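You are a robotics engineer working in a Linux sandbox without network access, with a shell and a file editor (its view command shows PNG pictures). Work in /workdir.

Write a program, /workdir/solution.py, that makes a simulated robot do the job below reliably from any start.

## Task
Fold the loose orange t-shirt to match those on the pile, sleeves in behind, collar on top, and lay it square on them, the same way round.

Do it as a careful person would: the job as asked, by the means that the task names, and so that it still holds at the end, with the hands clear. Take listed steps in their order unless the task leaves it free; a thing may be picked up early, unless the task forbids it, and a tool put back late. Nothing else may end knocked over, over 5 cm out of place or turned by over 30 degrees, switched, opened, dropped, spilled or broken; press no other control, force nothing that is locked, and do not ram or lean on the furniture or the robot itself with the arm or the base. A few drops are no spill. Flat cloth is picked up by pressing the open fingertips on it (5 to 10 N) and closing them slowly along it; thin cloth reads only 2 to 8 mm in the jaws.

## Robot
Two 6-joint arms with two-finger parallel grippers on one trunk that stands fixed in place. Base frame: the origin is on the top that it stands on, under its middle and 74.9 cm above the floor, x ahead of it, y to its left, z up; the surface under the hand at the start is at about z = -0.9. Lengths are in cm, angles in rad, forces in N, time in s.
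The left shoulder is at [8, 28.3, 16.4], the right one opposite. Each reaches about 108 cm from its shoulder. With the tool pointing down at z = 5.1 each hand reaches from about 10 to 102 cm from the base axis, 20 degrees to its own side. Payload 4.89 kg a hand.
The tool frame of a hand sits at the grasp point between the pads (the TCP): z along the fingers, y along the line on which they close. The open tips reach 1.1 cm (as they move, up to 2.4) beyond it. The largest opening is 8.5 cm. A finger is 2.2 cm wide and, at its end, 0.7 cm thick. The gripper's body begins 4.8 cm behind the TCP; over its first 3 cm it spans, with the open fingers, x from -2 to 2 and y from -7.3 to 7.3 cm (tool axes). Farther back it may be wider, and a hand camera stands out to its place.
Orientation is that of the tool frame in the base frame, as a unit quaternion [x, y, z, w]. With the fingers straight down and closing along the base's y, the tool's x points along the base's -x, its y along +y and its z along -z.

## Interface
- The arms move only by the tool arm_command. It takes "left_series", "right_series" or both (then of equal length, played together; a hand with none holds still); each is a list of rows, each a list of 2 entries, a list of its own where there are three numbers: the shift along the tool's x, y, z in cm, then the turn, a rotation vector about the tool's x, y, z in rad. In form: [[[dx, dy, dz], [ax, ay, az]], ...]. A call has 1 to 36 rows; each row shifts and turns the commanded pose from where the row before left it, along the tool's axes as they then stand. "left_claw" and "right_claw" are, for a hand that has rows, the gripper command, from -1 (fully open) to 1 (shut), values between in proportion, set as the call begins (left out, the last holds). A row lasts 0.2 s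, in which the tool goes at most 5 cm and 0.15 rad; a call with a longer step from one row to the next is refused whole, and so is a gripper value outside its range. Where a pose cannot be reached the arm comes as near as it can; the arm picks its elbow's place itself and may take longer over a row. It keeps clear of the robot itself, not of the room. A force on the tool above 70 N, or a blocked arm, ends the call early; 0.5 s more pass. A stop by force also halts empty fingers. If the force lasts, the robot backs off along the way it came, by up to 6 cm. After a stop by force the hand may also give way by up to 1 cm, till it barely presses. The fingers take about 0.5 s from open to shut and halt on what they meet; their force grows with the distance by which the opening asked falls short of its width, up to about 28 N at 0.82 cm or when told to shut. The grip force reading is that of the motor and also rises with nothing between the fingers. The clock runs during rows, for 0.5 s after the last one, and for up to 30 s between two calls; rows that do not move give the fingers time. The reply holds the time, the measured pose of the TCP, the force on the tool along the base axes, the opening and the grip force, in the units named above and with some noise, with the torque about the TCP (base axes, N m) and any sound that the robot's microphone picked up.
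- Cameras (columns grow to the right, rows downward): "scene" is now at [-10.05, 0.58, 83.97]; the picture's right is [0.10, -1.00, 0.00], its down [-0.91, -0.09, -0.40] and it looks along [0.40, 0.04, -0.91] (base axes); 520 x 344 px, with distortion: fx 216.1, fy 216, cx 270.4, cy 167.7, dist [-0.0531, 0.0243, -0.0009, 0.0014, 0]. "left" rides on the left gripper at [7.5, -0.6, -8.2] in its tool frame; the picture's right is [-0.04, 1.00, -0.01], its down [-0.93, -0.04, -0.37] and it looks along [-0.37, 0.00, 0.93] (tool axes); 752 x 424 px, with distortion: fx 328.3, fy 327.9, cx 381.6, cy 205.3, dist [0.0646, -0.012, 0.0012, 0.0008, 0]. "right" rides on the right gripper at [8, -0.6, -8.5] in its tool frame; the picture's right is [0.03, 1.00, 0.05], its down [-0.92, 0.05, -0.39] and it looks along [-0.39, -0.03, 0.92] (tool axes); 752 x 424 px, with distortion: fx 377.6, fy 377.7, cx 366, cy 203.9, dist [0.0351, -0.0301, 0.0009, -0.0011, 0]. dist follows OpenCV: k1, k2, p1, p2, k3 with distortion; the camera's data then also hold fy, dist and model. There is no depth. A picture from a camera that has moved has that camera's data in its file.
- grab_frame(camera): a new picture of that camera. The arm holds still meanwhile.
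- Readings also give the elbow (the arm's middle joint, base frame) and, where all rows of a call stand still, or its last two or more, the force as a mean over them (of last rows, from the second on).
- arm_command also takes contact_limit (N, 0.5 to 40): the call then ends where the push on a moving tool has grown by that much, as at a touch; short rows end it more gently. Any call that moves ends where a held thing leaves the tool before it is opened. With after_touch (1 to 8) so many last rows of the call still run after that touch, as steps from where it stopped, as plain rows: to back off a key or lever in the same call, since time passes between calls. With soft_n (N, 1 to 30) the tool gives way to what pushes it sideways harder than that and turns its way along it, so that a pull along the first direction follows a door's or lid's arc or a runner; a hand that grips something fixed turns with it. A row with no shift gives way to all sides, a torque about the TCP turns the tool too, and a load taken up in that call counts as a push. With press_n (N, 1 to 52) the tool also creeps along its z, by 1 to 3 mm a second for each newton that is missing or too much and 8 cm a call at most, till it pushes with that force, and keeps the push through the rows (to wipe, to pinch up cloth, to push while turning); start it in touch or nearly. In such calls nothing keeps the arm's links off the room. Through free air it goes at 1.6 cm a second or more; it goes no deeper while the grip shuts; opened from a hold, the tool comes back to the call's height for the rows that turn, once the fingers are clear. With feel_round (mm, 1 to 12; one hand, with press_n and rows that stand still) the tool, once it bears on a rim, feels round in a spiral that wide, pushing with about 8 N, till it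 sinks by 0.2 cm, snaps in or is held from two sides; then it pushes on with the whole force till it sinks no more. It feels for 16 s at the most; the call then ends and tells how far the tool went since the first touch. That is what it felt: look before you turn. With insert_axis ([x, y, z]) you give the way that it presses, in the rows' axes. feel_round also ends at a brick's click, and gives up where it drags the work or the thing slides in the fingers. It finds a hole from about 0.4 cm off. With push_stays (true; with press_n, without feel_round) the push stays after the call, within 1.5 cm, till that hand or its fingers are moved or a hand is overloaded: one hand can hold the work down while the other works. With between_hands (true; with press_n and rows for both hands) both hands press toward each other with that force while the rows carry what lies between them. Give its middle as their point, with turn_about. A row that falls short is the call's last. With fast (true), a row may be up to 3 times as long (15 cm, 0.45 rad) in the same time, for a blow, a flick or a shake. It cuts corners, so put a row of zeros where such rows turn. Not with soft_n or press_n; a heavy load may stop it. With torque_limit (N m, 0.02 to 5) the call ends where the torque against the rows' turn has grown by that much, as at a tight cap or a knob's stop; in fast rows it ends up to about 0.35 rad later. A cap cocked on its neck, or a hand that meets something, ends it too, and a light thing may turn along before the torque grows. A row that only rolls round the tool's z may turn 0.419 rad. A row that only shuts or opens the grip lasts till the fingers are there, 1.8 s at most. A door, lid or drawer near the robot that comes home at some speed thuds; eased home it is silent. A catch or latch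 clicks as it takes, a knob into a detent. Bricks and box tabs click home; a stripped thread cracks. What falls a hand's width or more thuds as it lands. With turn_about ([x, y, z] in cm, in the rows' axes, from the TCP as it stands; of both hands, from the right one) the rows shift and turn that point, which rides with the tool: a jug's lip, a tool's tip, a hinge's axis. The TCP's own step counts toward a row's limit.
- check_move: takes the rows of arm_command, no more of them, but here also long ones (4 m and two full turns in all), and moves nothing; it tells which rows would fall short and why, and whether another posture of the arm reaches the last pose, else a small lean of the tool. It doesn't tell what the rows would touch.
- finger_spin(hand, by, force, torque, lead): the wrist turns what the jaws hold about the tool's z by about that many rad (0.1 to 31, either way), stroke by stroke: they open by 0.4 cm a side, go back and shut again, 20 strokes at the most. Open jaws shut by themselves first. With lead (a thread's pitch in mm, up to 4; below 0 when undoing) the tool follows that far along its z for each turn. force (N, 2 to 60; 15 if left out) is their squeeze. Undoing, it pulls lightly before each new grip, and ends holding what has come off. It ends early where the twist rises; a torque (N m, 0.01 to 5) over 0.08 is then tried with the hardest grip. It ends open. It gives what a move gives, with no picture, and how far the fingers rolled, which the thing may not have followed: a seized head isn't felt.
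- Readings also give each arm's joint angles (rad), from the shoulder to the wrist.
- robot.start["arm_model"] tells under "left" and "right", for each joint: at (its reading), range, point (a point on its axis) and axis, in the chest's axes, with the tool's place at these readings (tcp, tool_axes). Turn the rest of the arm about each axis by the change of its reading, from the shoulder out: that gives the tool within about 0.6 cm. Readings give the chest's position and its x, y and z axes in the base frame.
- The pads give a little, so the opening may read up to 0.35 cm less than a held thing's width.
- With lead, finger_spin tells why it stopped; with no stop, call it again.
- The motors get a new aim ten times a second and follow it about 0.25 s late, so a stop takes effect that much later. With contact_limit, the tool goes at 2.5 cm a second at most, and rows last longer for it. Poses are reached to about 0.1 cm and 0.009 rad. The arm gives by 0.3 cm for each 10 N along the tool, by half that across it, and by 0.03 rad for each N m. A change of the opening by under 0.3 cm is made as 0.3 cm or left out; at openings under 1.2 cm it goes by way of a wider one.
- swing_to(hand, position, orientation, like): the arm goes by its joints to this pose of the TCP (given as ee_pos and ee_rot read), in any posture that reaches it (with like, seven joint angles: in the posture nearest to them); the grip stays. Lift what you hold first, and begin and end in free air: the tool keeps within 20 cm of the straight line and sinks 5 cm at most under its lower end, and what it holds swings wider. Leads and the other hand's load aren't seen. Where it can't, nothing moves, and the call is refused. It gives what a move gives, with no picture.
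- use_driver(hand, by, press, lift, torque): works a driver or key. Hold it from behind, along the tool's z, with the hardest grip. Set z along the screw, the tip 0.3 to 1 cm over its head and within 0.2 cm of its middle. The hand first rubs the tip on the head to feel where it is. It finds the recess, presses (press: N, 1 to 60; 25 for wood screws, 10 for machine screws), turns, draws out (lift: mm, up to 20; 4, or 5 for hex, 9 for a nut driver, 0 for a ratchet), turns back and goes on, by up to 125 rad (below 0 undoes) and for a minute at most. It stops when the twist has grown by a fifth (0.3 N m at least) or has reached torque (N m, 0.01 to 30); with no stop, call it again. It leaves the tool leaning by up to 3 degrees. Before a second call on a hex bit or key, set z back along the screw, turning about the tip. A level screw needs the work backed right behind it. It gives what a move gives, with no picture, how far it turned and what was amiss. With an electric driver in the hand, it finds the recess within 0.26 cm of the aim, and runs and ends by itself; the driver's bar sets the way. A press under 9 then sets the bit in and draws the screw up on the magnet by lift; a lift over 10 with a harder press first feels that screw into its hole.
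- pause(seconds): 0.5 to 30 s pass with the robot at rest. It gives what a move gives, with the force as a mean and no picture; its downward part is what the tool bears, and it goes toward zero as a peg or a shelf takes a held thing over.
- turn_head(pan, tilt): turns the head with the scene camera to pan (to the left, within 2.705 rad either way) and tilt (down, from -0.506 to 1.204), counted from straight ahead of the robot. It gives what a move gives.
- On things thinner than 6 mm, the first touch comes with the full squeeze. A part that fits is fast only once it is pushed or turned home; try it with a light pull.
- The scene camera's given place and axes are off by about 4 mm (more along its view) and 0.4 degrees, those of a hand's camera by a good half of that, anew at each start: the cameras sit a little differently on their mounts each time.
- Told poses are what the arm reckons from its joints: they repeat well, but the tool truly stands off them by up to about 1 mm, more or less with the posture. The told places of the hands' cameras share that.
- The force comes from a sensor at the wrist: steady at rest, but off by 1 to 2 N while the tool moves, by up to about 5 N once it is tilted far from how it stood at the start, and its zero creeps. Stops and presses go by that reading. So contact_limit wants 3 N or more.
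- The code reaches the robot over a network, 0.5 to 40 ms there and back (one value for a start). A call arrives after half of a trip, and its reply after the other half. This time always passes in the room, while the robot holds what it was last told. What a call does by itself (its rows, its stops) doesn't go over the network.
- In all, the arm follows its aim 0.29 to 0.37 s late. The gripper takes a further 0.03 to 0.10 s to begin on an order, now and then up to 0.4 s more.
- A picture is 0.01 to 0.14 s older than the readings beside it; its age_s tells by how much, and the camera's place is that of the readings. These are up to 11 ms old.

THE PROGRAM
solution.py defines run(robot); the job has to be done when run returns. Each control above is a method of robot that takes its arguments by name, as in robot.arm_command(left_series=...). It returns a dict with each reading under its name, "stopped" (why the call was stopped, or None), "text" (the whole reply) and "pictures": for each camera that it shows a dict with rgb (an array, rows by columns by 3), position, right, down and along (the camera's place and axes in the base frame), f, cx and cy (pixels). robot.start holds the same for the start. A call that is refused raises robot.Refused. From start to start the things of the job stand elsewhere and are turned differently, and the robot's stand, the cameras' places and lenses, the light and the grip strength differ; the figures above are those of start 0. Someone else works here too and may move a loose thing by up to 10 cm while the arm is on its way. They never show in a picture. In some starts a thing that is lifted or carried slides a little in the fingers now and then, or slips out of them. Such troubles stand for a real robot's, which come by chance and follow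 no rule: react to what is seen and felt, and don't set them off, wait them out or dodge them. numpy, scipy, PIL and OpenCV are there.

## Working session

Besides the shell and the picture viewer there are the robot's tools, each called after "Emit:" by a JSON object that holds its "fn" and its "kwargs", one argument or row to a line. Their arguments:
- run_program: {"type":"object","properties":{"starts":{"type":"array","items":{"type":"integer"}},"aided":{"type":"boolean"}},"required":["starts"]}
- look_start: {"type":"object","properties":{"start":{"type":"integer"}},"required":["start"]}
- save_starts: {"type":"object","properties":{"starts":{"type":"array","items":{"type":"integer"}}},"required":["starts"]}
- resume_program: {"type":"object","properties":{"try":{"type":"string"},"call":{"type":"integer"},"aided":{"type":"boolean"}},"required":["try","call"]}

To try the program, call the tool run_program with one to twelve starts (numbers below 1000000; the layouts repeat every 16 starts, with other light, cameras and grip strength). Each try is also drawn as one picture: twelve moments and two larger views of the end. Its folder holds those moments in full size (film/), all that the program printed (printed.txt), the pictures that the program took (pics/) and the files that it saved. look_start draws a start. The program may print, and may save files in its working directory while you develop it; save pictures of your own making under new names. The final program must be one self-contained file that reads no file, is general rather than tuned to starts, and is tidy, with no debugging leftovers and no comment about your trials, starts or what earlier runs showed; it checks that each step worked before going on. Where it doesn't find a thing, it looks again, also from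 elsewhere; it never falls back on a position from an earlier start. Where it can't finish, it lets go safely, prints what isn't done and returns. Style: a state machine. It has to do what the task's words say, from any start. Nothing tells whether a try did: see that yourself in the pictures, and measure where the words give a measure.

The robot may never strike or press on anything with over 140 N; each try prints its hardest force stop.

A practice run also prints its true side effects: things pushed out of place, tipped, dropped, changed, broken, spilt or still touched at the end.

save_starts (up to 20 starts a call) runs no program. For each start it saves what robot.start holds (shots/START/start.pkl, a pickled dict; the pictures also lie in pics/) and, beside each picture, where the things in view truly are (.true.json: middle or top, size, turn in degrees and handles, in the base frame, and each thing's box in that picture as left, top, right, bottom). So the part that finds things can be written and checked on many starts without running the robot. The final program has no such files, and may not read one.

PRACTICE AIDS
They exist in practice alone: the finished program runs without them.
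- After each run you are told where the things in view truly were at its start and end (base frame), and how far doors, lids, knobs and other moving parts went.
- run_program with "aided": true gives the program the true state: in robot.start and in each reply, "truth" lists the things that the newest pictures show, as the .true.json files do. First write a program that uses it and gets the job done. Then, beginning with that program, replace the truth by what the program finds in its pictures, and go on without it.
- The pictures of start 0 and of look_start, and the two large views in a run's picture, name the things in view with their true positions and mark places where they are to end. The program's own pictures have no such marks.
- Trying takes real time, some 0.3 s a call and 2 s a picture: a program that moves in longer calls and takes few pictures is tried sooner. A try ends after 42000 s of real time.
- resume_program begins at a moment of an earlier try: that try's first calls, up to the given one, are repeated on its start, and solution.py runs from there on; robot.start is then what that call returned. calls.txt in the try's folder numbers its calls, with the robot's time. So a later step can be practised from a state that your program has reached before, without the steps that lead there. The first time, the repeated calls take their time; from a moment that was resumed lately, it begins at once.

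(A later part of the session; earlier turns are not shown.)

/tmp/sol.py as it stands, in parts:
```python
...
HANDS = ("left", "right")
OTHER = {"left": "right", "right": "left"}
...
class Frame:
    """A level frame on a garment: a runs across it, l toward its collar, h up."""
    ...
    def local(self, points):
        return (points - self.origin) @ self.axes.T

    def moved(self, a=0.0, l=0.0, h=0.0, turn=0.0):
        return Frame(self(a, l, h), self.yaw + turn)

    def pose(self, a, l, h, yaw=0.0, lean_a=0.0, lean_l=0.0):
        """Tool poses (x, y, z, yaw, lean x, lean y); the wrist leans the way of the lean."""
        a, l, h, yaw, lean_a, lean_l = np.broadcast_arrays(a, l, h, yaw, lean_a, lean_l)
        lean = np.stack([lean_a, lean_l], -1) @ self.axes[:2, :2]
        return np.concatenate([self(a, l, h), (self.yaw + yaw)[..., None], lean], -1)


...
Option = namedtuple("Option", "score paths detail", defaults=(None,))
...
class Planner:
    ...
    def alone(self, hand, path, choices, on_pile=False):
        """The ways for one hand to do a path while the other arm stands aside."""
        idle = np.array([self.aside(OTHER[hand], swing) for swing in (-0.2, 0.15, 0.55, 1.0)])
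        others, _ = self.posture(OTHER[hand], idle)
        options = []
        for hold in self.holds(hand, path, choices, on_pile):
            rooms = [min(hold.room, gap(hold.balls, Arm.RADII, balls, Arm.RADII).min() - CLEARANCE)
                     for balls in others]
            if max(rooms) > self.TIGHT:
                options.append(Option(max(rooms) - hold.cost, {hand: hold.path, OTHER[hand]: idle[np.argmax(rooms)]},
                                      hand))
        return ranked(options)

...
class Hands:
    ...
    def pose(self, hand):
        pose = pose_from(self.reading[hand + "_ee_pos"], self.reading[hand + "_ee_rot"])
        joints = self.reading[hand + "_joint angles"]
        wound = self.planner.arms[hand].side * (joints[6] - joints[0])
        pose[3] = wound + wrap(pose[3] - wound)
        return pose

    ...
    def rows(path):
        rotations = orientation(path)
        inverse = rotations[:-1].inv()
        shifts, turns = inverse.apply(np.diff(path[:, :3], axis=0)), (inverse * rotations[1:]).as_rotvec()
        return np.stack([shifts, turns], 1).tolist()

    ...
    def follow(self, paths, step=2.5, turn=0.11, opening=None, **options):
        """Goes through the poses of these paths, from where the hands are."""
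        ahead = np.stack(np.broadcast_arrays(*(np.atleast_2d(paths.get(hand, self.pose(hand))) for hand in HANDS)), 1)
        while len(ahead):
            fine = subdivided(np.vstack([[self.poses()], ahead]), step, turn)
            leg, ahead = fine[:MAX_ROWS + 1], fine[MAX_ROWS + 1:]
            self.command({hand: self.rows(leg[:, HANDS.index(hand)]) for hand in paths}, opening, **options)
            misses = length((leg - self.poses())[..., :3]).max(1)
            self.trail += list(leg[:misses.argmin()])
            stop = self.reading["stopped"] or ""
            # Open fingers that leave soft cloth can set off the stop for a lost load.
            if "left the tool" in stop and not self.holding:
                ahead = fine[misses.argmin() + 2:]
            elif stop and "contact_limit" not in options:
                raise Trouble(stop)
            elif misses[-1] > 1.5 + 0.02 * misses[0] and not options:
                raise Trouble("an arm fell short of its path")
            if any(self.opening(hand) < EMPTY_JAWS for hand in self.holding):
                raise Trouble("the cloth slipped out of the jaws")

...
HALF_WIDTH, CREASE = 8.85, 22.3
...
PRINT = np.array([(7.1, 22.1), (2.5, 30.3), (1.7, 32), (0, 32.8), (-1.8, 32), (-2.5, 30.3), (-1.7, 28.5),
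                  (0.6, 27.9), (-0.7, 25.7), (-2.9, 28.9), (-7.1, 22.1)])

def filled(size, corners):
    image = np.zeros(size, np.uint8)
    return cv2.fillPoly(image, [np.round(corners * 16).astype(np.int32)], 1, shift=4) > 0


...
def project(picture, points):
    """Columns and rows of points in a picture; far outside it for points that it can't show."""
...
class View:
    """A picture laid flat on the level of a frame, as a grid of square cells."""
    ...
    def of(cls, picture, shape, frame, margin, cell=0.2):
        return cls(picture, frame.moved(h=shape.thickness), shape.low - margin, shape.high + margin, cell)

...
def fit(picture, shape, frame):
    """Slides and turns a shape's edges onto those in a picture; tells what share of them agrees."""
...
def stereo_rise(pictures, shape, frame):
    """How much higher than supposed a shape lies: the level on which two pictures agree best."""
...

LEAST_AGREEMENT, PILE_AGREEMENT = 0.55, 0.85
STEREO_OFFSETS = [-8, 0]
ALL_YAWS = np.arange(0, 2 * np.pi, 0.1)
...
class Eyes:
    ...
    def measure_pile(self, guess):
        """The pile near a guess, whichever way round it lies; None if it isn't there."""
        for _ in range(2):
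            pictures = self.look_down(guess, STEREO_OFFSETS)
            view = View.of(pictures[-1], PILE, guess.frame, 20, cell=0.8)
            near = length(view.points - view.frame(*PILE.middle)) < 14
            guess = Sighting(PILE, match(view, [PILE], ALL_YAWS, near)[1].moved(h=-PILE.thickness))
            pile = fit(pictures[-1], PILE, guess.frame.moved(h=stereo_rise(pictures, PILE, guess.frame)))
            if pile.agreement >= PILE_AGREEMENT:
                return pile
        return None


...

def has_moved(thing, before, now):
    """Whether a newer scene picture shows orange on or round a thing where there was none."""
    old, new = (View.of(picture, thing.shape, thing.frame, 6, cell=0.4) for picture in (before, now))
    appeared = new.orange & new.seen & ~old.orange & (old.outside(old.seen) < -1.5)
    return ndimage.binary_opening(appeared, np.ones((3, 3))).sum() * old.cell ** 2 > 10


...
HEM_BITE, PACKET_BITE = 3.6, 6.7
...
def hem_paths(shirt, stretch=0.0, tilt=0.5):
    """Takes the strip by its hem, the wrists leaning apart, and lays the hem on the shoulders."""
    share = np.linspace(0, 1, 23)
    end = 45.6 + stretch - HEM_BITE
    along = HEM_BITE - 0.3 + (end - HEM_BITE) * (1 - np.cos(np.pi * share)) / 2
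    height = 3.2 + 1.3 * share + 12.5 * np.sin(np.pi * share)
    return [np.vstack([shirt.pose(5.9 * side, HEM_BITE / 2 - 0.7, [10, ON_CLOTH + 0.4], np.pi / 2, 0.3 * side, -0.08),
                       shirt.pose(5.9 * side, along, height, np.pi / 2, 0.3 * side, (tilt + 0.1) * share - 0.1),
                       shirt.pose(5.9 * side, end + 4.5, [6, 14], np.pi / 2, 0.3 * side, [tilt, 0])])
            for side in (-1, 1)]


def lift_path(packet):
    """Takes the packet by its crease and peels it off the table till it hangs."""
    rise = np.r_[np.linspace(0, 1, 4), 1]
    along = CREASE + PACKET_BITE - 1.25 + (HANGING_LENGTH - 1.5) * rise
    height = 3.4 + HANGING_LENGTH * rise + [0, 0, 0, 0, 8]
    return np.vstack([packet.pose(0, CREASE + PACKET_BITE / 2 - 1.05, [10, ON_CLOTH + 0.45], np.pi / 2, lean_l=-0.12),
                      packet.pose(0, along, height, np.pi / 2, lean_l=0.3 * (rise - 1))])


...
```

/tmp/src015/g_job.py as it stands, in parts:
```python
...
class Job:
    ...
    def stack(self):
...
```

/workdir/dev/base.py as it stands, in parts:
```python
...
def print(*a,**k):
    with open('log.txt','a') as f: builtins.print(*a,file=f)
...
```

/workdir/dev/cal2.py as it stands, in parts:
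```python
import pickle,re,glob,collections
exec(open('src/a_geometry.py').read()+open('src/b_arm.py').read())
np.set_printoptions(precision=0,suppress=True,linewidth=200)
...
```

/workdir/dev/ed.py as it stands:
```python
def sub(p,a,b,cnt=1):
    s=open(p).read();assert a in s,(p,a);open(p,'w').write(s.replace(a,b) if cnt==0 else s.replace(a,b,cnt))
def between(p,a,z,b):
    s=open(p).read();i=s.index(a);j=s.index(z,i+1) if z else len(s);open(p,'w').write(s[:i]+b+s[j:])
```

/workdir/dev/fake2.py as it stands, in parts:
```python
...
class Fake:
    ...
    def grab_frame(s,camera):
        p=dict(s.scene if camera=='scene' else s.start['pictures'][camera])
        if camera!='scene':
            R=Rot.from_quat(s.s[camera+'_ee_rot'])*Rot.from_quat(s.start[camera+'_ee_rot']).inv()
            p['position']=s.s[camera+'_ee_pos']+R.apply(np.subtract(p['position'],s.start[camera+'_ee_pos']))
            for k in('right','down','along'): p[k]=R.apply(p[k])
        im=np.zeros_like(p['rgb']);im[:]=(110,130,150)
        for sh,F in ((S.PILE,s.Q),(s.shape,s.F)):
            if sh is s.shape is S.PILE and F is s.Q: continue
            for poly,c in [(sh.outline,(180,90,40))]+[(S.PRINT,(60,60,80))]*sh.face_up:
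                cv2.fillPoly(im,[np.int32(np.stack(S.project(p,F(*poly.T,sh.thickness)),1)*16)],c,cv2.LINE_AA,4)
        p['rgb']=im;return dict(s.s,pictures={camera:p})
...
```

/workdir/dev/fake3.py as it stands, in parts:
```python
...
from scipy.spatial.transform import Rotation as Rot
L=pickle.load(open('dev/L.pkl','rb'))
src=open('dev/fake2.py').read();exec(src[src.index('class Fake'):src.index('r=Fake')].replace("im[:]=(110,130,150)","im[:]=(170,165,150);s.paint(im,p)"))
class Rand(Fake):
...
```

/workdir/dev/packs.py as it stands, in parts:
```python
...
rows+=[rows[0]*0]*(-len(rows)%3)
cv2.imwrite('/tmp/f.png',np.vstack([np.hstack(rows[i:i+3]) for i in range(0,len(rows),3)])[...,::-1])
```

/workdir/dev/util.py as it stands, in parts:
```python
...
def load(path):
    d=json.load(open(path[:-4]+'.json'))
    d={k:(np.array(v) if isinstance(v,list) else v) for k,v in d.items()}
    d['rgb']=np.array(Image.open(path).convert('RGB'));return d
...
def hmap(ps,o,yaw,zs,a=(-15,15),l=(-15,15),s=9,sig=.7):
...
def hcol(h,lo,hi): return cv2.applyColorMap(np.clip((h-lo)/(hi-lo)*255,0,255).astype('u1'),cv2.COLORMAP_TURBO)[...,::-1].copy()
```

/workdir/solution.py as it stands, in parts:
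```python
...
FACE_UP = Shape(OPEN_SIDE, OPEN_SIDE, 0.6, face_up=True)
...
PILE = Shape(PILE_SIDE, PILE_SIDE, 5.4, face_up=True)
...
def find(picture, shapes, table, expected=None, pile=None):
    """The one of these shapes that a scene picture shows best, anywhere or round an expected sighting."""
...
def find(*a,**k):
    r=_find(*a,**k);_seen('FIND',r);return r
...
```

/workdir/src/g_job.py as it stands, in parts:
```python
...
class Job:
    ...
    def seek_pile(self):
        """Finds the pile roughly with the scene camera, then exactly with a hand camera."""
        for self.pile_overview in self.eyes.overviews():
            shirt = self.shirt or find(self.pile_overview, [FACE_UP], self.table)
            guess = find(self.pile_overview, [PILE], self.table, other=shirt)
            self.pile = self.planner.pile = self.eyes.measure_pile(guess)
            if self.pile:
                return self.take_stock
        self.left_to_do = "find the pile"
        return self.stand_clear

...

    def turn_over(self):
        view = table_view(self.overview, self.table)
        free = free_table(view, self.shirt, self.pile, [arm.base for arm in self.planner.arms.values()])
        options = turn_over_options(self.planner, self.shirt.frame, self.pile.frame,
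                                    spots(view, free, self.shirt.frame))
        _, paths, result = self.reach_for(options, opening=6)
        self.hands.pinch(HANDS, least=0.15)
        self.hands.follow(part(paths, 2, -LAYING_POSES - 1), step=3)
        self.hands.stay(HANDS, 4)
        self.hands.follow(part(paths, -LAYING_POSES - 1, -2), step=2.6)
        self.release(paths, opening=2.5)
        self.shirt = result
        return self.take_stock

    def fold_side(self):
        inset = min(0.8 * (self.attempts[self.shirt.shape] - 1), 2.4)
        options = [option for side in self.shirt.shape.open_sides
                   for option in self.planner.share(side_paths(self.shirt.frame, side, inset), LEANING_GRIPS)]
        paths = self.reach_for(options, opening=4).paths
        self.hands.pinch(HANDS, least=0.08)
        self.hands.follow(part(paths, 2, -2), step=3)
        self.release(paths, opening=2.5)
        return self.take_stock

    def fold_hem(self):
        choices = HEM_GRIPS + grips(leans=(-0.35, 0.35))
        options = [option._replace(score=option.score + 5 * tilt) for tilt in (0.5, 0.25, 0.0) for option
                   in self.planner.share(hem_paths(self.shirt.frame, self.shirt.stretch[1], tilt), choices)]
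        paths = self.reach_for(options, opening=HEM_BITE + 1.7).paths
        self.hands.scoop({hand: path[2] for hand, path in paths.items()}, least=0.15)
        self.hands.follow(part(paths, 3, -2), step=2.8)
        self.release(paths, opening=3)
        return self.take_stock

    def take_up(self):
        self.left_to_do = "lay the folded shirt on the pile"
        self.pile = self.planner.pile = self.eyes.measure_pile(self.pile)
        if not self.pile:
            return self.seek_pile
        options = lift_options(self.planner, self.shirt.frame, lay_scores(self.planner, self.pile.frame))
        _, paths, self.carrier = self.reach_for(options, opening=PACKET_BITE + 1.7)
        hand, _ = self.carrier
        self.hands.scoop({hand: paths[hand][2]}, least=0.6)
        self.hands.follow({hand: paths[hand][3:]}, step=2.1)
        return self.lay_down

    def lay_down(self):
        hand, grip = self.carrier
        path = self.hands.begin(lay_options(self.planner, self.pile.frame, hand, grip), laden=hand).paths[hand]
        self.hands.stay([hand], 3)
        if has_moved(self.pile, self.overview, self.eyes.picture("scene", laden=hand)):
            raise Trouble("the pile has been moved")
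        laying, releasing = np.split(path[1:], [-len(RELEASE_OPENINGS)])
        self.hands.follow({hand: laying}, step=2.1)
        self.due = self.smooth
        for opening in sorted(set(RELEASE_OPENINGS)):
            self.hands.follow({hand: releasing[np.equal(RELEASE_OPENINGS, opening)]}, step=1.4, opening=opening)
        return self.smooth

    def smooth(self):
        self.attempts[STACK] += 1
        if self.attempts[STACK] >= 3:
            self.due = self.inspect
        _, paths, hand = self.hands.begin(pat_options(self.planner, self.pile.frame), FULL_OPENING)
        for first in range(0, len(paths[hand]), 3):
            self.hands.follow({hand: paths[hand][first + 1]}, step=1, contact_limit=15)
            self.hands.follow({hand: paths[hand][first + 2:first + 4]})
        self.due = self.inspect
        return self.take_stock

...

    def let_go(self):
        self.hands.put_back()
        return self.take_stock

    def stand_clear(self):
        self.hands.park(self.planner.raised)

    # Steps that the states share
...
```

View /tmp/m.png

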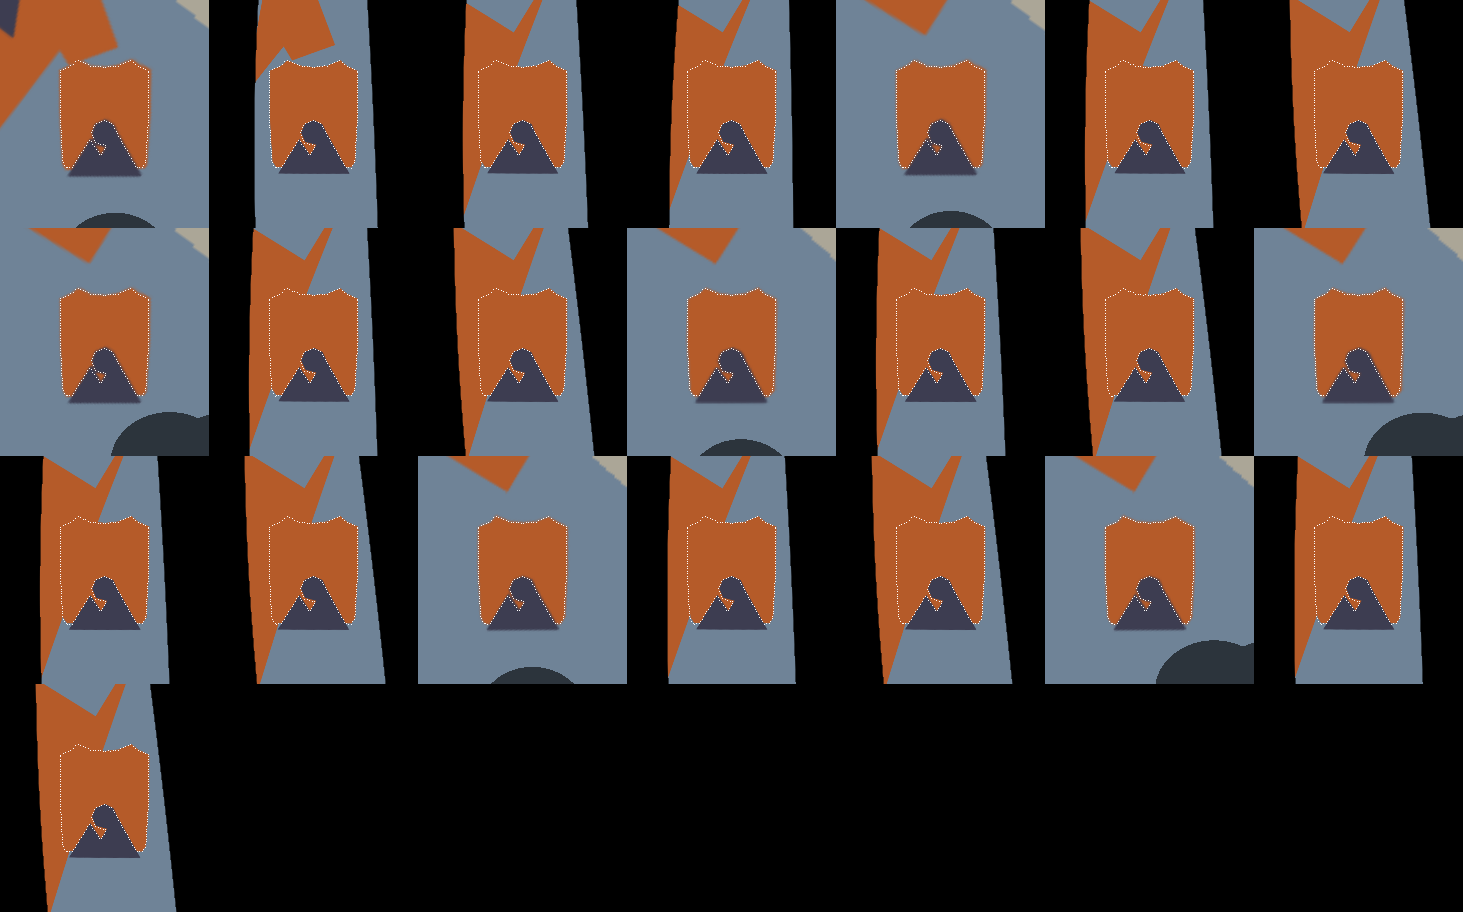

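```bash
cd /workdir && cat > /tmp/e.py <<'E'
import sys,glob,pickle;sys.path[:0]=['dev','/tmp']
import numpy as np, sol as S
from util import load
o=[]
for d in sorted(glob.glob('runs/0[234]*_start*')):
    try: R=pickle.load(open(d+'/rec.pkl','rb'))
    except: continue
    F=sorted(glob.glob(d+'/pics/*.png'))[3:];k=0
    if not F or '/000_' not in sorted(glob.glob(d+'/pics/*.png'))[0]: continue
    for r in R:
        if r['kind']=='pic': k+=1
        if r['kind']=='MEASURE' and r['shape']=='PILE' and k:
            p=load(F[k-1]);v=S.View.of(p,S.PILE,S.Frame(r['o'],r['yaw']),6);c=lambda a,l:v.rgb[np.hypot(v.a-a,v.l-l)<1].mean(0)
            s,t=c(0,30.5),c(0,48);o.append([s[1]/s[0],s[2]/s[1],t[1]/t[0],t[2]/t[1],c(0,36)[1]/c(0,36)[0],s[1]/c(0,36)[1]]);break
o=np.array(o);print(len(o));print(np.percentile(o,[0,2,10,50,90,98,100],axis=0).round(2))
E
python /tmp/e.py
```

```text
71
[[0.79 0.41 0.98 0.92 0.47 1.93]
 [0.79 0.43 0.99 0.98 0.48 1.94]
 [0.8  0.44 1.03 0.99 0.49 2.  ]
 [0.88 0.5  1.08 1.07 0.56 2.08]
 [0.93 0.58 1.19 1.16 0.6  2.18]
 [0.96 0.6  1.23 1.22 0.64 2.22]
 [0.99 0.62 1.24 1.22 0.64 2.24]]
```

```bash
cd /workdir && python - <<'E'
import sys;sys.path.insert(0,'dev')
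from ed import *
p='src/e_eyes.py'
sub(p,"0.55, 0.85\n","0.55, 0.68\n")
sub(p,"            if pile.agreement >= PILE_AGREEMENT:\n","            if pile.agreement >= PILE_AGREEMENT and shows_sun(pictures[-1], pile):\n")
sub(p,"def has_moved(",'''def shows_sun(picture, thing):
    """Whether the yellow sun of the print is where it belongs."""
    view = View(picture, thing.frame.moved(*SUN, thing.shape.thickness), (-1, -1), (1, 1), 0.2)
    return np.mean(~view.orange & (view.rgb[..., 2] < 0.77 * view.rgb[..., 1])) > 0.5


def has_moved(''')
sub('src/d_vision.py',"\n\n\ndef filled","\nSUN = (0, 30.4)\n\n\ndef filled")
sub('dev/fake2.py',"[(S.PRINT,(60,60,80))]*sh.face_up:\n","[(S.PRINT,(60,60,80)),(S.PRINT[1:8],(200,180,90))]*sh.face_up:\n                poly=np.vstack([np.linspace(a,b,12) for a,b in zip(poly,np.roll(poly,-1,0))]);poly=poly[S.project(p,F(*poly.T,sh.thickness))[0]!=-99]\n                if len(poly)<3: continue\n")
E
cat src/*.py > /tmp/sol.py; export OMP_NUM_THREADS=1 OPENBLAS_NUM_THREADS=1; (timeout 570 python dev/fake3.py 75 171 199 211 $(seq 260 288) > /tmp/r0.txt 2>&1 &) ; timeout 570 python dev/fake3.py $(seq 289 322) > /tmp/r1.txt 2>&1; sleep 5; cat /tmp/r0.txt /tmp/r1.txt | wc -l; head -4 /tmp/r0.txt; cat /tmp/r0.txt /tmp/r1.txt | grep -v "[0-9]s$" | cut -c1-300
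```

```text
67
ok  75 (11) shirt [36.  7.] -49 pile [-15. -18.] 0 over 0.5 side 4.0 hem 4.3 up 4.0 down 4.0 smooth 2.5 13s
ok  171 (11) shirt [41.  8.] -41 pile [-12. -12.] -37 over 0.5 side 4.0 hem 5.2 up 0.7 down 0.7 smooth -2.0 13s
ok  199 (7) shirt [ 33. -15.] -158 pile [26. 45.] -87 over -1.7 side 4.0 hem 3.8 up 1.7 down 1.7 smooth -2.5 13s
ok  211 (3) shirt [38. 18.] -1 pile [ 33. -14.] 36 over -7.7 side 3.3 hem 3.4 up 2.5 down 2.5 smooth 2.8 9s
BAD 299 (11) shirt [37. 12.] -27 pile [-17.  -9.] -111 90s turn_over: no way to reach the work Not done: fold the shirt and lay it on the pile.
BAD 316 (12) shirt [46. 27.] -14 pile [27. -5.] 57 over -16.9 side 4.0 12s fold_hem: no way to reach the work Not done: fold the shirt and lay it on the pile.
```

```bash
cd /workdir && python - <<'E'
import sys;sys.path.insert(0,'dev')
from ed import *
p='src/g_job.py'
between(p,"            shirt = self.shirt or find(","            self.pile = self.planner.pile = self.eyes.measure_pile(guess)",'''            spread = find(self.pile_overview, [FACE_UP], self.table)
            shirt = spread if spread.agreement > 0.8 else self.shirt
            guess = find(self.pile_overview, [PILE], self.table, other=shirt)
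''')
sub(p,'self.left_to_do = "find the pile"','self.left_to_do += ", for the pile is not to be found"')
sub(p,"    def turn_over(self):\n",'    def turn_over(self):\n        """Turns the shirt face down on a free spot, which folds its first side and sleeve in."""\n')
sub(p,"    def fold_side(self):\n",'    def fold_side(self):\n        """Folds an open side and its sleeve in; after a miss it grasps farther from the edge."""\n')
sub(p,"    def fold_hem(self):\n",'    def fold_hem(self):\n        """Folds the strip in half, to a packet."""\n')
sub(p,"    def take_up(self):\n",'    def take_up(self):\n        """Measures the pile afresh and lifts the packet."""\n')
sub(p,"    def lay_down(self):\n",'    def lay_down(self):\n        """Lays the packet on the pile with its other face, the one with the collar, up."""\n')
sub(p,"    def smooth(self):\n",'    def smooth(self):\n        """Pats the shirt flat."""\n')
sub(p,"    def let_go(self):\n",'    def let_go(self):\n        """Frees the hands after a trouble."""\n')
sub(p,"    def stand_clear(self):\n",'    def stand_clear(self):\n        """Ends the job with the hands well above the table."""\n')
s=open('src/a_geometry.py').read()
open('src/a_geometry.py','w').write('''"""Folds the loose t-shirt like those on the pile and lays it square on them.

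The job is a state machine (see Job). After each step it looks at the shirt, and the outline decides what comes next:

    face up -> turn_over -> fold_side -> fold_hem -> take_up -> lay_down -> smooth -> inspect

Lengths are in cm, angles in rad and forces in N.
"""

'''+s)
E
cat src/*.py > solution.py; awk 'length>115 {print FILENAME": "FNR": "length}' src/*.py; python -m pyflakes solution.py 2>&1 | head; python - <<'E'
import re
s=open('/workdir/solution.py').read()
for n in set(re.findall(r'def (\w+)',s))|set(re.findall(r'\b([A-Z_]{3,})\b',s)):
    if len(re.findall(r'\b'+n+r'\b',s))<2: print('unused',n)
E
cat src/g_job.py
```

```text
src/a_geometry.py: 3: 117
src/b_arm.py: 193: 117
src/c_hands.py: 56: 118
src/f_folds.py: 67: 118
src/f_folds.py: 78: 118
python3.13: No module named pyflakes
unused BORDER_CONSTANT
unused RETR_LIST
unused INTER_LINEAR
unused CHAIN_APPROX_NONE
unused __call__


# ---------------------------------------------------------------- the job

EDGE_TOLERANCE = 2.5


class Job:
    """The state machine: each state is a method that does one step and returns the next state."""

    MAX_ROUNDS = 20

    def __init__(self, robot):
        self.robot, self.planner = robot, Planner(robot.start)
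        self.hands = Hands(robot, self.planner)
        self.eyes = Eyes(self.hands)
        self.table, self.due = 0.0, self.survey
        self.rounds, self.attempts = 0, Counter()
        self.shirt = self.pile = self.carrier = None
        self.overview = self.pile_overview = None
        self.left_to_do = "fold the shirt and lay it on the pile"

    def run(self):
        after_trouble = {self.let_go: self.take_stock, self.stand_clear: None}
        state = self.take_stock
        while state:
            try:
                state = state()
            except (Trouble, self.robot.Refused) as trouble:
                print(f"{state.__name__}: {trouble}")
                state = after_trouble.get(state, self.let_go)
        print(f"Not done: {self.left_to_do}." if self.left_to_do else "The shirt lies folded on the pile.")

    # States

    def take_stock(self):
        """Goes on with the state that is due, unless too many rounds have gone by."""
        self.rounds += 1
        return self.due if self.rounds <= self.MAX_ROUNDS else self.stand_clear

    def seek_pile(self):
        """Finds the pile roughly with the scene camera, then exactly with a hand camera."""
        for self.pile_overview in self.eyes.overviews():
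            spread = find(self.pile_overview, [FACE_UP], self.table)
            shirt = spread if spread.agreement > 0.8 else self.shirt
            guess = find(self.pile_overview, [PILE], self.table, other=shirt)
            self.pile = self.planner.pile = self.eyes.measure_pile(guess)
            if self.pile:
                return self.take_stock
        self.left_to_do += ", for the pile is not to be found"
        return self.stand_clear

    def survey(self):
        """Finds the shirt and chooses the step that its shape calls for."""
        if not self.pile:
            return self.seek_pile
        for self.overview in self.eyes.overviews():
            if has_moved(self.pile, self.pile_overview, self.overview):
                return self.seek_pile
            shirt = find(self.overview, STAGES, self.table, self.shirt, self.pile)
            if shirt.agreement >= LEAST_AGREEMENT:
                break
        else:
            self.shirt = None
            raise Trouble("no flat or folded shirt is to be seen")
        self.shirt = self.eyes.measure(shirt, level_known=shirt.shape is not FACE_UP)
        self.table = self.shirt.frame.origin[2]
        self.attempts[self.shirt.shape] += 1
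        if reaches_into(self.shirt, self.pile):
            return self.draw_clear
        steps = {FACE_UP: self.turn_over, STRIP: self.fold_hem, PACKET: self.take_up}
        return steps.get(self.shirt.shape, self.fold_side)

    def draw_clear(self):
        """Draws a shirt that lies partly in the pile gently away from it; stops if the pile comes along."""
        path = draw_path(self.shirt, self.pile)
        options = [option for hand in HANDS for option in self.planner.alone(hand, path, LEANING_GRIPS)]
        _, paths, hand = self.reach_for(options, opening=4)
        self.hands.pinch([hand], least=0.08)
        self.hands.follow({hand: paths[hand][2:-2]}, step=1)
        self.release({hand: paths[hand]}, opening=4)
        before, after = (fit(picture, PILE, self.pile.frame).frame(*PILE.outline.T)
                         for picture in (self.overview, next(self.eyes.overviews())))
        if length(after - before).max() > 1.3:
            self.left_to_do += ", for it is caught in the pile and drags that along"
            return self.stand_clear
        return self.take_stock

    def turn_over(self):
        """Turns the shirt face down on a free spot, which folds its first side and sleeve in."""
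        view = table_view(self.overview, self.table)
        free = free_table(view, self.shirt, self.pile, [arm.base for arm in self.planner.arms.values()])
        options = turn_over_options(self.planner, self.shirt.frame, self.pile.frame,
                                    spots(view, free, self.shirt.frame))
        _, paths, result = self.reach_for(options, opening=6)
        self.hands.pinch(HANDS, least=0.15)
        self.hands.follow(part(paths, 2, -LAYING_POSES - 1), step=3)
        self.hands.stay(HANDS, 4)
        self.hands.follow(part(paths, -LAYING_POSES - 1, -2), step=2.6)
        self.release(paths, opening=2.5)
        self.shirt = result
        return self.take_stock

    def fold_side(self):
        """Folds an open side and its sleeve in; after a miss it grasps farther from the edge."""
        inset = min(0.8 * (self.attempts[self.shirt.shape] - 1), 2.4)
        options = [option for side in self.shirt.shape.open_sides
                   for option in self.planner.share(side_paths(self.shirt.frame, side, inset), LEANING_GRIPS)]
        paths = self.reach_for(options, opening=4).paths
        self.hands.pinch(HANDS, least=0.08)
        self.hands.follow(part(paths, 2, -2), step=3)
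        self.release(paths, opening=2.5)
        return self.take_stock

    def fold_hem(self):
        """Folds the strip in half, to a packet."""
        choices = HEM_GRIPS + grips(leans=(-0.35, 0.35))
        options = [option._replace(score=option.score + 5 * tilt) for tilt in (0.5, 0.25, 0.0) for option
                   in self.planner.share(hem_paths(self.shirt.frame, self.shirt.stretch[1], tilt), choices)]
        paths = self.reach_for(options, opening=HEM_BITE + 1.7).paths
        self.hands.scoop({hand: path[2] for hand, path in paths.items()}, least=0.15)
        self.hands.follow(part(paths, 3, -2), step=2.8)
        self.release(paths, opening=3)
        return self.take_stock

    def take_up(self):
        """Measures the pile afresh and lifts the packet."""
        self.left_to_do = "lay the folded shirt on the pile"
        self.pile = self.planner.pile = self.eyes.measure_pile(self.pile)
        if not self.pile:
            return self.seek_pile
        options = lift_options(self.planner, self.shirt.frame, lay_scores(self.planner, self.pile.frame))
        _, paths, self.carrier = self.reach_for(options, opening=PACKET_BITE + 1.7)
        hand, _ = self.carrier
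        self.hands.scoop({hand: paths[hand][2]}, least=0.6)
        self.hands.follow({hand: paths[hand][3:]}, step=2.1)
        return self.lay_down

    def lay_down(self):
        """Lays the packet on the pile with its other face, the one with the collar, up."""
        hand, grip = self.carrier
        path = self.hands.begin(lay_options(self.planner, self.pile.frame, hand, grip), laden=hand).paths[hand]
        self.hands.stay([hand], 3)
        if has_moved(self.pile, self.overview, self.eyes.picture("scene", laden=hand)):
            raise Trouble("the pile has been moved")
        laying, releasing = np.split(path[1:], [-len(RELEASE_OPENINGS)])
        self.hands.follow({hand: laying}, step=2.1)
        self.due = self.smooth
        for opening in sorted(set(RELEASE_OPENINGS)):
            self.hands.follow({hand: releasing[np.equal(RELEASE_OPENINGS, opening)]}, step=1.4, opening=opening)
        return self.smooth

    def smooth(self):
        """Pats the shirt flat."""
        self.attempts[STACK] += 1
        if self.attempts[STACK] >= 3:
            self.due = self.inspect
        _, paths, hand = self.hands.begin(pat_options(self.planner, self.pile.frame), FULL_OPENING)
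        for first in range(0, len(paths[hand]), 3):
            self.hands.follow({hand: paths[hand][first + 1]}, step=1, contact_limit=15)
            self.hands.follow({hand: paths[hand][first + 2:first + 4]})
        self.due = self.inspect
        return self.take_stock

    def inspect(self):
        """Checks that the pile has grown by a shirt that lies square on it, the same way round."""
        pile = self.pile.frame
        pictures = self.eyes.look_down(Sighting(STACK, pile), STEREO_OFFSETS)
        if STACK.thickness + stereo_rise(pictures, STACK, pile) < PILE.thickness + 0.7:
            self.due = self.survey
            raise Trouble("the pile has not grown")
        top, excess = fit(pictures[-1], STACK, pile), overhang(pictures[-1], pile)
        turn = abs(top.frame.yaw - pile.yaw)
        print(f"The shirt is turned by {np.degrees(turn):.0f} degrees and overhangs the pile by {excess:.1f} cm.")
        square = top.agreement > 0.85 and turn < 0.17 and excess < EDGE_TOLERANCE
        self.left_to_do = None if square else "set the shirt square on the pile"
        return self.stand_clear

    def let_go(self):
        """Frees the hands after a trouble."""
        self.hands.put_back()
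        return self.take_stock

    def stand_clear(self):
        """Ends the job with the hands well above the table."""
        self.hands.park(self.planner.raised)

    # Steps that the states share

    def reach_for(self, options, opening):
        """Sets the fingers on the shirt for the best option in reach, and makes sure that it still lies there."""
        option = self.hands.begin(options, opening)
        self.hands.touch({hand: path[1] for hand, path in option.paths.items() if path.ndim == 2})
        if has_moved(self.shirt, self.overview, self.eyes.picture("scene")):
            raise Trouble("the shirt has been moved")
        return option

    def release(self, paths, opening):
        self.hands.stay(paths, 1, opening)
        self.hands.follow(part(paths, -2, None), step=1.7)


def part(paths, first, last):
    return {hand: path[first:last] for hand, path in paths.items()}


def run(robot):
    Job(robot).run()
```

```bash
cd /workdir && python - <<'E'
import sys;sys.path.insert(0,'dev')
from ed import *
sub('src/a_geometry.py',"After each step it looks at the shirt, and the outline decides what comes next:","It looks at the shirt after each fold, and its outline decides the next step:")
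sub('src/c_hands.py',"        ahead = np.stack(np.broadcast_arrays(*(np.atleast_2d(paths.get(hand, self.pose(hand))) for hand in HANDS)), 1)\n","        both = [np.atleast_2d(paths.get(hand, self.pose(hand))) for hand in HANDS]\n        ahead = np.stack(np.broadcast_arrays(*both), 1)\n")
sub('src/b_arm.py','''                options.append(Option(max(rooms) - hold.cost, {hand: hold.path, OTHER[hand]: idle[np.argmax(rooms)]},
                                      hand))
''','''                paths = {hand: hold.path, OTHER[hand]: idle[np.argmax(rooms)]}
                options.append(Option(max(rooms) - hold.cost, paths, hand))
''')
sub('src/f_folds.py',"    return [np.vstack([shirt.pose(5.9 * side, HEM_BITE / 2 - 0.7, [10","    grasp = HEM_BITE / 2 - 0.7\n    return [np.vstack([shirt.pose(5.9 * side, grasp, [10")
sub('src/f_folds.py',"    return np.vstack([packet.pose(0, CREASE + PACKET_BITE / 2 - 1.05, [10","    grasp = CREASE + PACKET_BITE / 2 - 1.05\n    return np.vstack([packet.pose(0, grasp, [10")
E
cat src/*.py > solution.py; cp solution.py /tmp/sol.py; awk 'length>116' solution.py; python dev/fake3.py 1 13; cp -r src old/src_044
```

```text
ok  1 (1) shirt [51. 23.] -12 pile [ 33. -18.] -31 over -3.3 side 4.0 hem 2.7 up 4.0 down 4.0 smooth 2.8 15s
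ok  13 (13) shirt [38.  5.] -36 pile [ -6. -14.] -112 over -0.1 side 4.0 hem 2.7 up -4.7 down -4.7 smooth -3.6 13s
```

Emit:
{"fn": "run_program", "kwargs": {
  "starts": [2000,2001,2002,2003,2004,2005,2006,2007,2008,2009,2010,2011]
}}

```text
start 2000: the program ran to its end; ended at 267 s after 154 calls; force stops 0; side effects: none; picture: runs/044_start2000/film.png
truly, at the start (base frame, cm): orange t-shirt middle [33.4, 2.9, -0.7], its own corners (two of the hem, then the upper outer ends) [[5.4, -2.5, -0.8], [29.6, -25.3, -0.7], [59.4, -6.2, -0.8], [22.8, 28.5, -0.6]], the middle of its top edge [47.3, 17.7, -0.8], 100% lying open; folded orange t-shirt middle [60.5, -28.2, 4.0]; folded orange t-shirt middle [60.0, -27.8, 2.0]; folded orange t-shirt middle [60.3, -28.6, 0.0]
truly, at the end (base frame, cm): orange t-shirt middle [60.1, -28.7, 5.2], its own corners (two of the hem, then the upper outer ends) [[62.7, -18.4, 5.1], [66.6, -20.0, 5.2], [56.5, -23.3, 5.4], [65.5, -29.7, 5.1]], the middle of its top edge [65.9, -18.7, 5.1], 27% lying open; folded orange t-shirt middle [60.4, -28.2, 3.4]; folded orange t-shirt middle [60.0, -27.8, 1.7]; folded orange t-shirt middle [60.3, -28.6, -0.1]
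The shirt is turned by 1 degrees and overhangs the pile by 1.3 cm.
The shirt lies folded on the pile.

start 2001: the program ran to its end; ended at 289 s after 141 calls; force stops 0; side effects: none; picture: runs/044_start2001/film.png
truly, at the start (base frame, cm): orange t-shirt middle [48.2, 23.0, -0.3], its own corners (two of the hem, then the upper outer ends) [[25.5, 40.2, -0.3], [24.7, 6.9, -0.3], [59.1, -2.5, -0.2], [60.3, 47.9, -0.2]], the middle of its top edge [68.5, 22.5, -0.3], 100% lying open; folded orange t-shirt middle [25.8, -14.4, 4.4]; folded orange t-shirt middle [25.3, -14.0, 2.4]; folded orange t-shirt middle [25.6, -14.8, 0.5]
truly, at the end (base frame, cm): orange t-shirt middle [25.3, -14.1, 5.4], its own corners (two of the hem, then the upper outer ends) [[25.3, -1.5, 5.2], [31.5, -4.9, 5.7], [20.4, -9.3, 5.8], [29.5, -15.5, 5.0]], the middle of its top edge [29.9, -4.4, 5.3], 25% lying open
The shirt is turned by 4 degrees and overhangs the pile by 0.9 cm.
The shirt lies folded on the pile.

start 2002: the program ran to its end; ended at 272 s after 141 calls; force stops 0; side effects: none; picture: runs/044_start2002/film.png
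truly, at the start (base frame, cm): orange t-shirt middle [40.6, 1.3, -0.2], its own corners (two of the hem, then the upper outer ends) [[13.2, 9.2, -0.2], [24.4, -22.1, -0.2], [59.9, -18.6, -0.1], [42.9, 28.9, -0.2]], the middle of its top edge [59.7, 8.1, -0.2], 100% lying open; folded orange t-shirt middle [47.1, -46.5, 4.5]; folded orange t-shirt middle [47.6, -46.3, 2.5]; folded orange t-shirt middle [46.8, -46.2, 0.5]
truly, at the end (base frame, cm): orange t-shirt middle [46.6, -45.8, 5.6], its own corners (two of the hem, then the upper outer ends) [[57.1, -53.0, 6.0], [50.1, -57.0, 6.0], [52.0, -43.5, 5.3], [41.6, -51.5, 6.1]], the middle of its top edge [52.0, -55.3, 6.1], 27% lying open; folded orange t-shirt middle [47.1, -46.5, 3.8]; folded orange t-shirt middle [47.7, -46.3, 2.2]; folded orange t-shirt middle [46.8, -46.1, 0.4]
The shirt is turned by 1 degrees and overhangs the pile by 0.1 cm.
The shirt lies folded on the pile.

start 2003: the program ran to its end; ended at 54 s after 37 calls; force stops 0; side effects: none; picture: runs/044_start2003/film.png
truly, at the start (base frame, cm): orange t-shirt middle [37.5, 17.6, -0.2], its own corners (two of the hem, then the upper outer ends) [[17.9, 38.2, -0.5], [11.8, 5.7, -0.5], [44.5, -8.3, 3.5], [53.3, 40.2, -0.2]], the middle of its top edge [57.2, 13.9, -0.5], 100% lying open; folded orange t-shirt middle [35.7, -14.9, 4.3]; folded orange t-shirt middle [35.6, -14.3, 2.3]; folded orange t-shirt middle [35.3, -15.0, 0.3]
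truly, at the end (base frame, cm): orange t-shirt middle [39.6, 21.0, 0.0], its own corners (two of the hem, then the upper outer ends) [[20.8, 41.6, -0.5], [14.8, 9.0, -0.1], [44.7, -5.2, 2.9], [55.4, 43.4, 0.2]], the middle of its top edge [57.7, 17.2, -0.5], 98% lying open; folded orange t-shirt middle [36.4, -13.0, 4.2]; folded orange t-shirt middle [35.7, -14.2, 2.3]; folded orange t-shirt middle [35.3, -15.0, 0.3]
Not done: fold the shirt and lay it on the pile, for it is caught in the pile and drags that along.

start 2004: the program ran to its end; ended at 277 s after 155 calls; force stops 0; side effects: none; picture: runs/044_start2004/film.png
truly, at the start (base frame, cm): orange t-shirt middle [27.1, 2.4, 0.0], its own corners (two of the hem, then the upper outer ends) [[3.1, -13.0, -0.1], [34.1, -25.3, 0.0], [54.8, 3.8, 0.0], [7.9, 22.3, 0.0]], the middle of its top edge [34.6, 21.3, -0.1], 100% lying open; folded orange t-shirt middle [55.9, -21.1, 4.7]; folded orange t-shirt middle [55.6, -20.6, 2.7]; folded orange t-shirt middle [55.5, -21.4, 0.7]
truly, at the end (base frame, cm): orange t-shirt middle [55.4, -21.3, 5.8], its own corners (two of the hem, then the upper outer ends) [[61.4, -10.5, 5.7], [66.6, -17.8, 6.4], [54.2, -16.4, 5.7], [61.0, -24.9, 6.1]], the middle of its top edge [64.7, -15.1, 6.2], 28% lying open; folded orange t-shirt middle [55.8, -21.1, 4.0]; folded orange t-shirt middle [55.6, -20.6, 2.3]; folded orange t-shirt middle [55.5, -21.4, 0.6]
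The shirt is turned by 0 degrees and overhangs the pile by 0.9 cm.
The shirt lies folded on the pile.

start 2005: the program ran to its end; ended at 282 s after 143 calls; force stops 0; side effects: none; picture: runs/044_start2005/film.png
truly, at the start (base frame, cm): orange t-shirt middle [42.0, 7.7, -0.5], its own corners (two of the hem, then the upper outer ends) [[14.4, 14.8, -0.6], [26.4, -16.2, -0.5], [61.7, -11.7, -0.4], [43.5, 35.3, -0.5]], the middle of its top edge [60.9, 15.0, -0.6], 100% lying open; folded orange t-shirt middle [54.4, -43.0, 4.2]; folded orange t-shirt middle [54.3, -42.4, 2.2]; folded orange t-shirt middle [53.9, -43.2, 0.2]
truly, at the end (base frame, cm): orange t-shirt middle [54.1, -44.0, 5.4], its own corners (two of the hem, then the upper outer ends) [[63.5, -37.0, 5.8], [65.8, -43.0, 5.6], [53.5, -38.9, 5.2], [58.5, -50.1, 5.6]], the middle of its top edge [65.4, -41.8, 5.8], 26% lying open; folded orange t-shirt middle [54.4, -43.1, 3.5]; folded orange t-shirt middle [54.3, -42.4, 1.9]; folded orange t-shirt middle [53.9, -43.2, 0.1]
The shirt is turned by 1 degrees and overhangs the pile by 1.1 cm.
The shirt lies folded on the pile.

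start 2006: the program ran to its end; ended at 270 s after 141 calls; force stops 0; side effects: none; picture: runs/044_start2006/film.png
truly, at the start (base frame, cm): orange t-shirt middle [46.4, 24.9, 0.2], its own corners (two of the hem, then the upper outer ends) [[28.5, 47.2, 0.2], [19.6, 15.1, 0.2], [50.7, -2.4, 0.3], [64.1, 46.2, 0.2]], the middle of its top edge [65.9, 19.6, 0.2], 100% lying open; folded orange t-shirt middle [23.9, -14.6, 4.9]; folded orange t-shirt middle [24.4, -14.3, 2.9]; folded orange t-shirt middle [23.6, -14.3, 1.0]
truly, at the end (base frame, cm): orange t-shirt middle [24.2, -14.0, 6.4], its own corners (two of the hem, then the upper outer ends) [[33.8, -17.9, 6.3], [29.3, -23.0, 6.2], [30.6, -11.9, 6.9], [22.4, -16.4, 6.1]], the middle of its top edge [33.1, -22.3, 6.0], 28% lying open
The shirt is turned by 5 degrees and overhangs the pile by 1.5 cm.
The shirt lies folded on the pile.

start 2007: the program ran to its end; ended at 272 s after 142 calls; force stops 0; side effects: none; picture: runs/044_start2007/film.png
truly, at the start (base frame, cm): orange t-shirt middle [27.7, -14.9, 0.1], its own corners (two of the hem, then the upper outer ends) [[55.8, -19.7, 0.0], [41.3, 10.2, 0.1], [6.4, 2.8, 0.2], [28.5, -42.5, 0.1]], the middle of its top edge [9.5, -23.7, 0.0], 100% lying open
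truly, at the end (base frame, cm): orange t-shirt middle [32.0, 37.4, 6.3], its own corners (two of the hem, then the upper outer ends) [[22.2, 30.0, 6.7], [20.9, 35.5, 6.6], [32.2, 30.0, 6.6], [30.8, 41.3, 5.9]], the middle of its top edge [21.8, 33.1, 6.7], 25% lying open; folded orange t-shirt middle [31.3, 37.4, 4.4]; folded orange t-shirt middle [31.5, 36.8, 2.6]; folded orange t-shirt middle [31.7, 37.5, 0.8]
The shirt is turned by 0 degrees and overhangs the pile by 0.7 cm.
The shirt lies folded on the pile.

start 2008: the program ran to its end; ended at 266 s after 140 calls; force stops 0; side effects: none; picture: runs/044_start2008/film.png
truly, at the start (base frame, cm): orange t-shirt middle [39.0, -2.4, -0.8], its own corners (two of the hem, then the upper outer ends) [[12.3, 7.8, -0.8], [20.8, -24.4, -0.8], [56.4, -23.9, -0.7], [43.6, 24.9, -0.7]], the middle of its top edge [58.6, 2.7, -0.8], 100% lying open; folded orange t-shirt middle [46.6, -40.2, 4.0]; folded orange t-shirt middle [47.0, -39.7, 1.9]; folded orange t-shirt middle [46.2, -40.0, 0.0]
truly, at the end (base frame, cm): orange t-shirt middle [46.4, -40.1, 5.1], its own corners (two of the hem, then the upper outer ends) [[57.5, -41.4, 5.5], [54.2, -48.1, 4.6], [51.3, -35.8, 5.5], [45.6, -44.5, 5.0]], the middle of its top edge [55.9, -45.7, 4.9], 26% lying open; folded orange t-shirt middle [46.6, -40.2, 3.3]; folded orange t-shirt middle [47.0, -39.7, 1.6]; folded orange t-shirt middle [46.2, -40.0, -0.1]
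The shirt is turned by 1 degrees and overhangs the pile by 0.7 cm.
The shirt lies folded on the pile.

start 2009: the program ran to its end; ended at 268 s after 140 calls; force stops 0; side effects: none; picture: runs/044_start2009/film.png
truly, at the start (base frame, cm): orange t-shirt middle [42.0, 20.0, -0.4], its own corners (two of the hem, then the upper outer ends) [[21.0, 39.4, -0.4], [16.9, 6.3, -0.4], [50.2, -6.5, -0.3], [56.5, 43.6, -0.3]], the middle of its top edge [62.1, 17.5, -0.4], 100% lying open; folded orange t-shirt middle [21.7, -12.5, 4.4]; folded orange t-shirt middle [21.8, -11.9, 2.4]; folded orange t-shirt middle [21.3, -12.6, 0.4]
truly, at the end (base frame, cm): orange t-shirt middle [21.6, -12.8, 5.5], its own corners (two of the hem, then the upper outer ends) [[32.1, -8.7, 6.2], [33.3, -15.2, 5.1], [23.6, -6.2, 5.8], [23.3, -17.1, 5.3]], the middle of its top edge [32.4, -12.2, 5.6], 26% lying open
The shirt is turned by 5 degrees and overhangs the pile by 0.7 cm.
The shirt lies folded on the pile.

start 2010: the program ran to its end; ended at 283 s after 143 calls; force stops 0; side effects: none; picture: runs/044_start2010/film.png
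truly, at the start (base frame, cm): orange t-shirt middle [28.7, 3.1, -0.4], its own corners (two of the hem, then the upper outer ends) [[53.7, -10.8, -0.5], [49.8, 22.3, -0.4], [14.5, 26.8, -0.4], [20.3, -23.3, -0.3]], the middle of its top edge [8.6, 0.7, -0.5], 100% lying open; folded orange t-shirt middle [34.8, 38.0, 4.3]; folded orange t-shirt middle [34.2, 38.0, 2.3]; folded orange t-shirt middle [34.8, 37.5, 0.4]
truly, at the end (base frame, cm): orange t-shirt middle [34.5, 37.2, 5.7], its own corners (two of the hem, then the upper outer ends) [[29.0, 48.3, 6.0], [36.0, 48.4, 6.3], [29.3, 37.9, 5.4], [41.5, 39.7, 6.0]], the middle of its top edge [34.8, 48.2, 6.3], 27% lying open; folded orange t-shirt middle [34.8, 37.9, 3.8]; folded orange t-shirt middle [34.2, 38.0, 2.1]; folded orange t-shirt middle [34.8, 37.5, 0.3]
The shirt is turned by 2 degrees and overhangs the pile by 0.5 cm.
The shirt lies folded on the pile.

start 2011: the program ran to its end; ended at 276 s after 141 calls; force stops 0; side effects: none; picture: runs/044_start2011/film.png
truly, at the start (base frame, cm): orange t-shirt middle [36.7, 6.1, -0.6], its own corners (two of the hem, then the upper outer ends) [[30.6, 34.0, -0.6], [8.4, 9.2, -0.6], [28.4, -20.3, -0.5], [62.1, 17.2, -0.5]], the middle of its top edge [51.8, -7.4, -0.6], 100% lying open
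truly, at the end (base frame, cm): orange t-shirt middle [-8.0, -17.3, 5.5], its own corners (two of the hem, then the upper outer ends) [[0.9, -23.9, 5.5], [-6.0, -27.7, 5.0], [-1.4, -15.7, 5.7], [-10.0, -20.9, 5.1]], the middle of its top edge [-2.4, -27.0, 5.3], 25% lying open
The shirt is turned by 1 degrees and overhangs the pile by 0.9 cm.
The shirt lies folded on the pile.
```

```bash
cd /workdir && cat > dev/judge.py <<'E'
"""judge.py RUN: pile before / stack after / height map, from the saved pictures alone"""
import sys,glob;sys.path[:0]=['dev','/tmp']
from util import *
import sol as S
L=pickle.load(open('dev/L.pkl','rb'));rows=[];s=10
for d in sorted(glob.glob(f'runs/{sys.argv[1]}_start*')):
    k=int(d.split('start')[1])
    if 'turned by' not in open(d+'/printed.txt').read(): continue
    F=[f for f in sorted(glob.glob(d+'/pics/*.png')) if 'scene' not in f][-4:];P=[dict(load(f),robot=np.zeros((0,4))) for f in F]
    Q=S.Frame(*L[k%16][2]);Q=S.fit(P[1],S.PILE,Q.moved(h=S.stereo_rise(P[:2],S.PILE,Q))).frame;z=Q.origin[2]+5.4
    h,c,im=hmap(P[2:],Q.origin,Q.yaw,np.arange(z-1.5,z+5,.15),(-13,13),(20,48),s=s)
    im=local(P[3],Q.origin,Q.yaw,z+1.3,(-13,13),(20,48),s,g=False);im=np.uint8(np.clip(im*(190/np.median(im[90:190,50:210,0])),0,255));H=hcol(h,z-1,z+4.5)
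    O=S.PILE.outline
    for x in (im,H): cv2.polylines(x,[np.int32(np.c_[O[:,0]+13,48-O[:,1]]*s)],True,(255,255,255))
    for m in (2.5,-2.5):
        a,b=np.int32((13-8.85-m)*s),np.int32((13+8.85+m)*s);t,u=np.int32((48-44.9-m)*s),np.int32((48-23.4+m)*s)
        for r in (t,u): im[r,a:b:5]=(0,255,0)
        for r in (a,b): im[t:u:5,r]=(0,255,0)
    cv2.putText(im,str(k),(3,20),0,.7,(255,255,255),2);rows.append(np.hstack([im,H]))
    top=(h-z)[70:220,65:195];print(k,'surface above pile: median %.1f, 5..95%% %.1f..%.1f'%(np.median(top),*np.percentile(top,[5,95])))
rows+=[rows[0]*0]*(-len(rows)%3)
cv2.imwrite('/tmp/f.png',np.vstack([np.hstack(rows[i:i+3]) for i in range(0,len(rows),3)])[...,::-1])
E
python dev/judge.py 044; ls runs/044_start2000/pics/*.png | xargs -n1 basename | tr '\n' ' '; echo; ls runs/044_start2004/pics/*.png | xargs -n1 basename | tr '\n' ' '
```

```text
2000 surface above pile: median 2.2, 5..95% 1.0..2.8
2001 surface above pile: median 1.8, 5..95% 1.2..2.8
2002 surface above pile: median 1.9, 5..95% 1.5..2.4
2004 surface above pile: median 1.9, 5..95% 1.3..2.4
2005 surface above pile: median 2.1, 5..95% 1.5..3.4
2006 surface above pile: median 2.7, 5..95% 2.0..3.2
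2007 surface above pile: median 2.6, 5..95% 2.1..3.0
2008 surface above pile: median 2.1, 5..95% 1.6..2.7
2009 surface above pile: median 2.2, 5..95% 1.5..2.8
2010 surface above pile: median 2.2, 5..95% 1.5..2.8
2011 surface above pile: median 2.2, 5..95% 1.9..3.1
000_left.png 000_right.png 000_scene.png 004_scene.png 008_right.png 011_right.png 015_scene.png 020_left.png 022_left.png 030_scene.png 044_scene.png 048_scene.png 052_right.png 055_right.png 059_scene.png 063_right.png 070_scene.png 082_scene.png 086_left.png 093_scene.png 109_scene.png 113_left.png 118_right.png 120_right.png 127_scene.png 139_scene.png 173_right.png 176_right.png 
000_left.png 000_right.png 000_scene.png 004_scene.png 008_right.png 011_right.png 015_scene.png 020_right.png 022_right.png 030_scene.png 044_scene.png 048_scene.png 052_right.png 055_right.png 059_scene.png 064_right.png 071_scene.png 083_scene.png 088_right.png 095_scene.png 110_scene.png 114_right.png 119_right.png 121_right.png 129_scene.png 141_scene.png 175_right.png 177_right.png 
```

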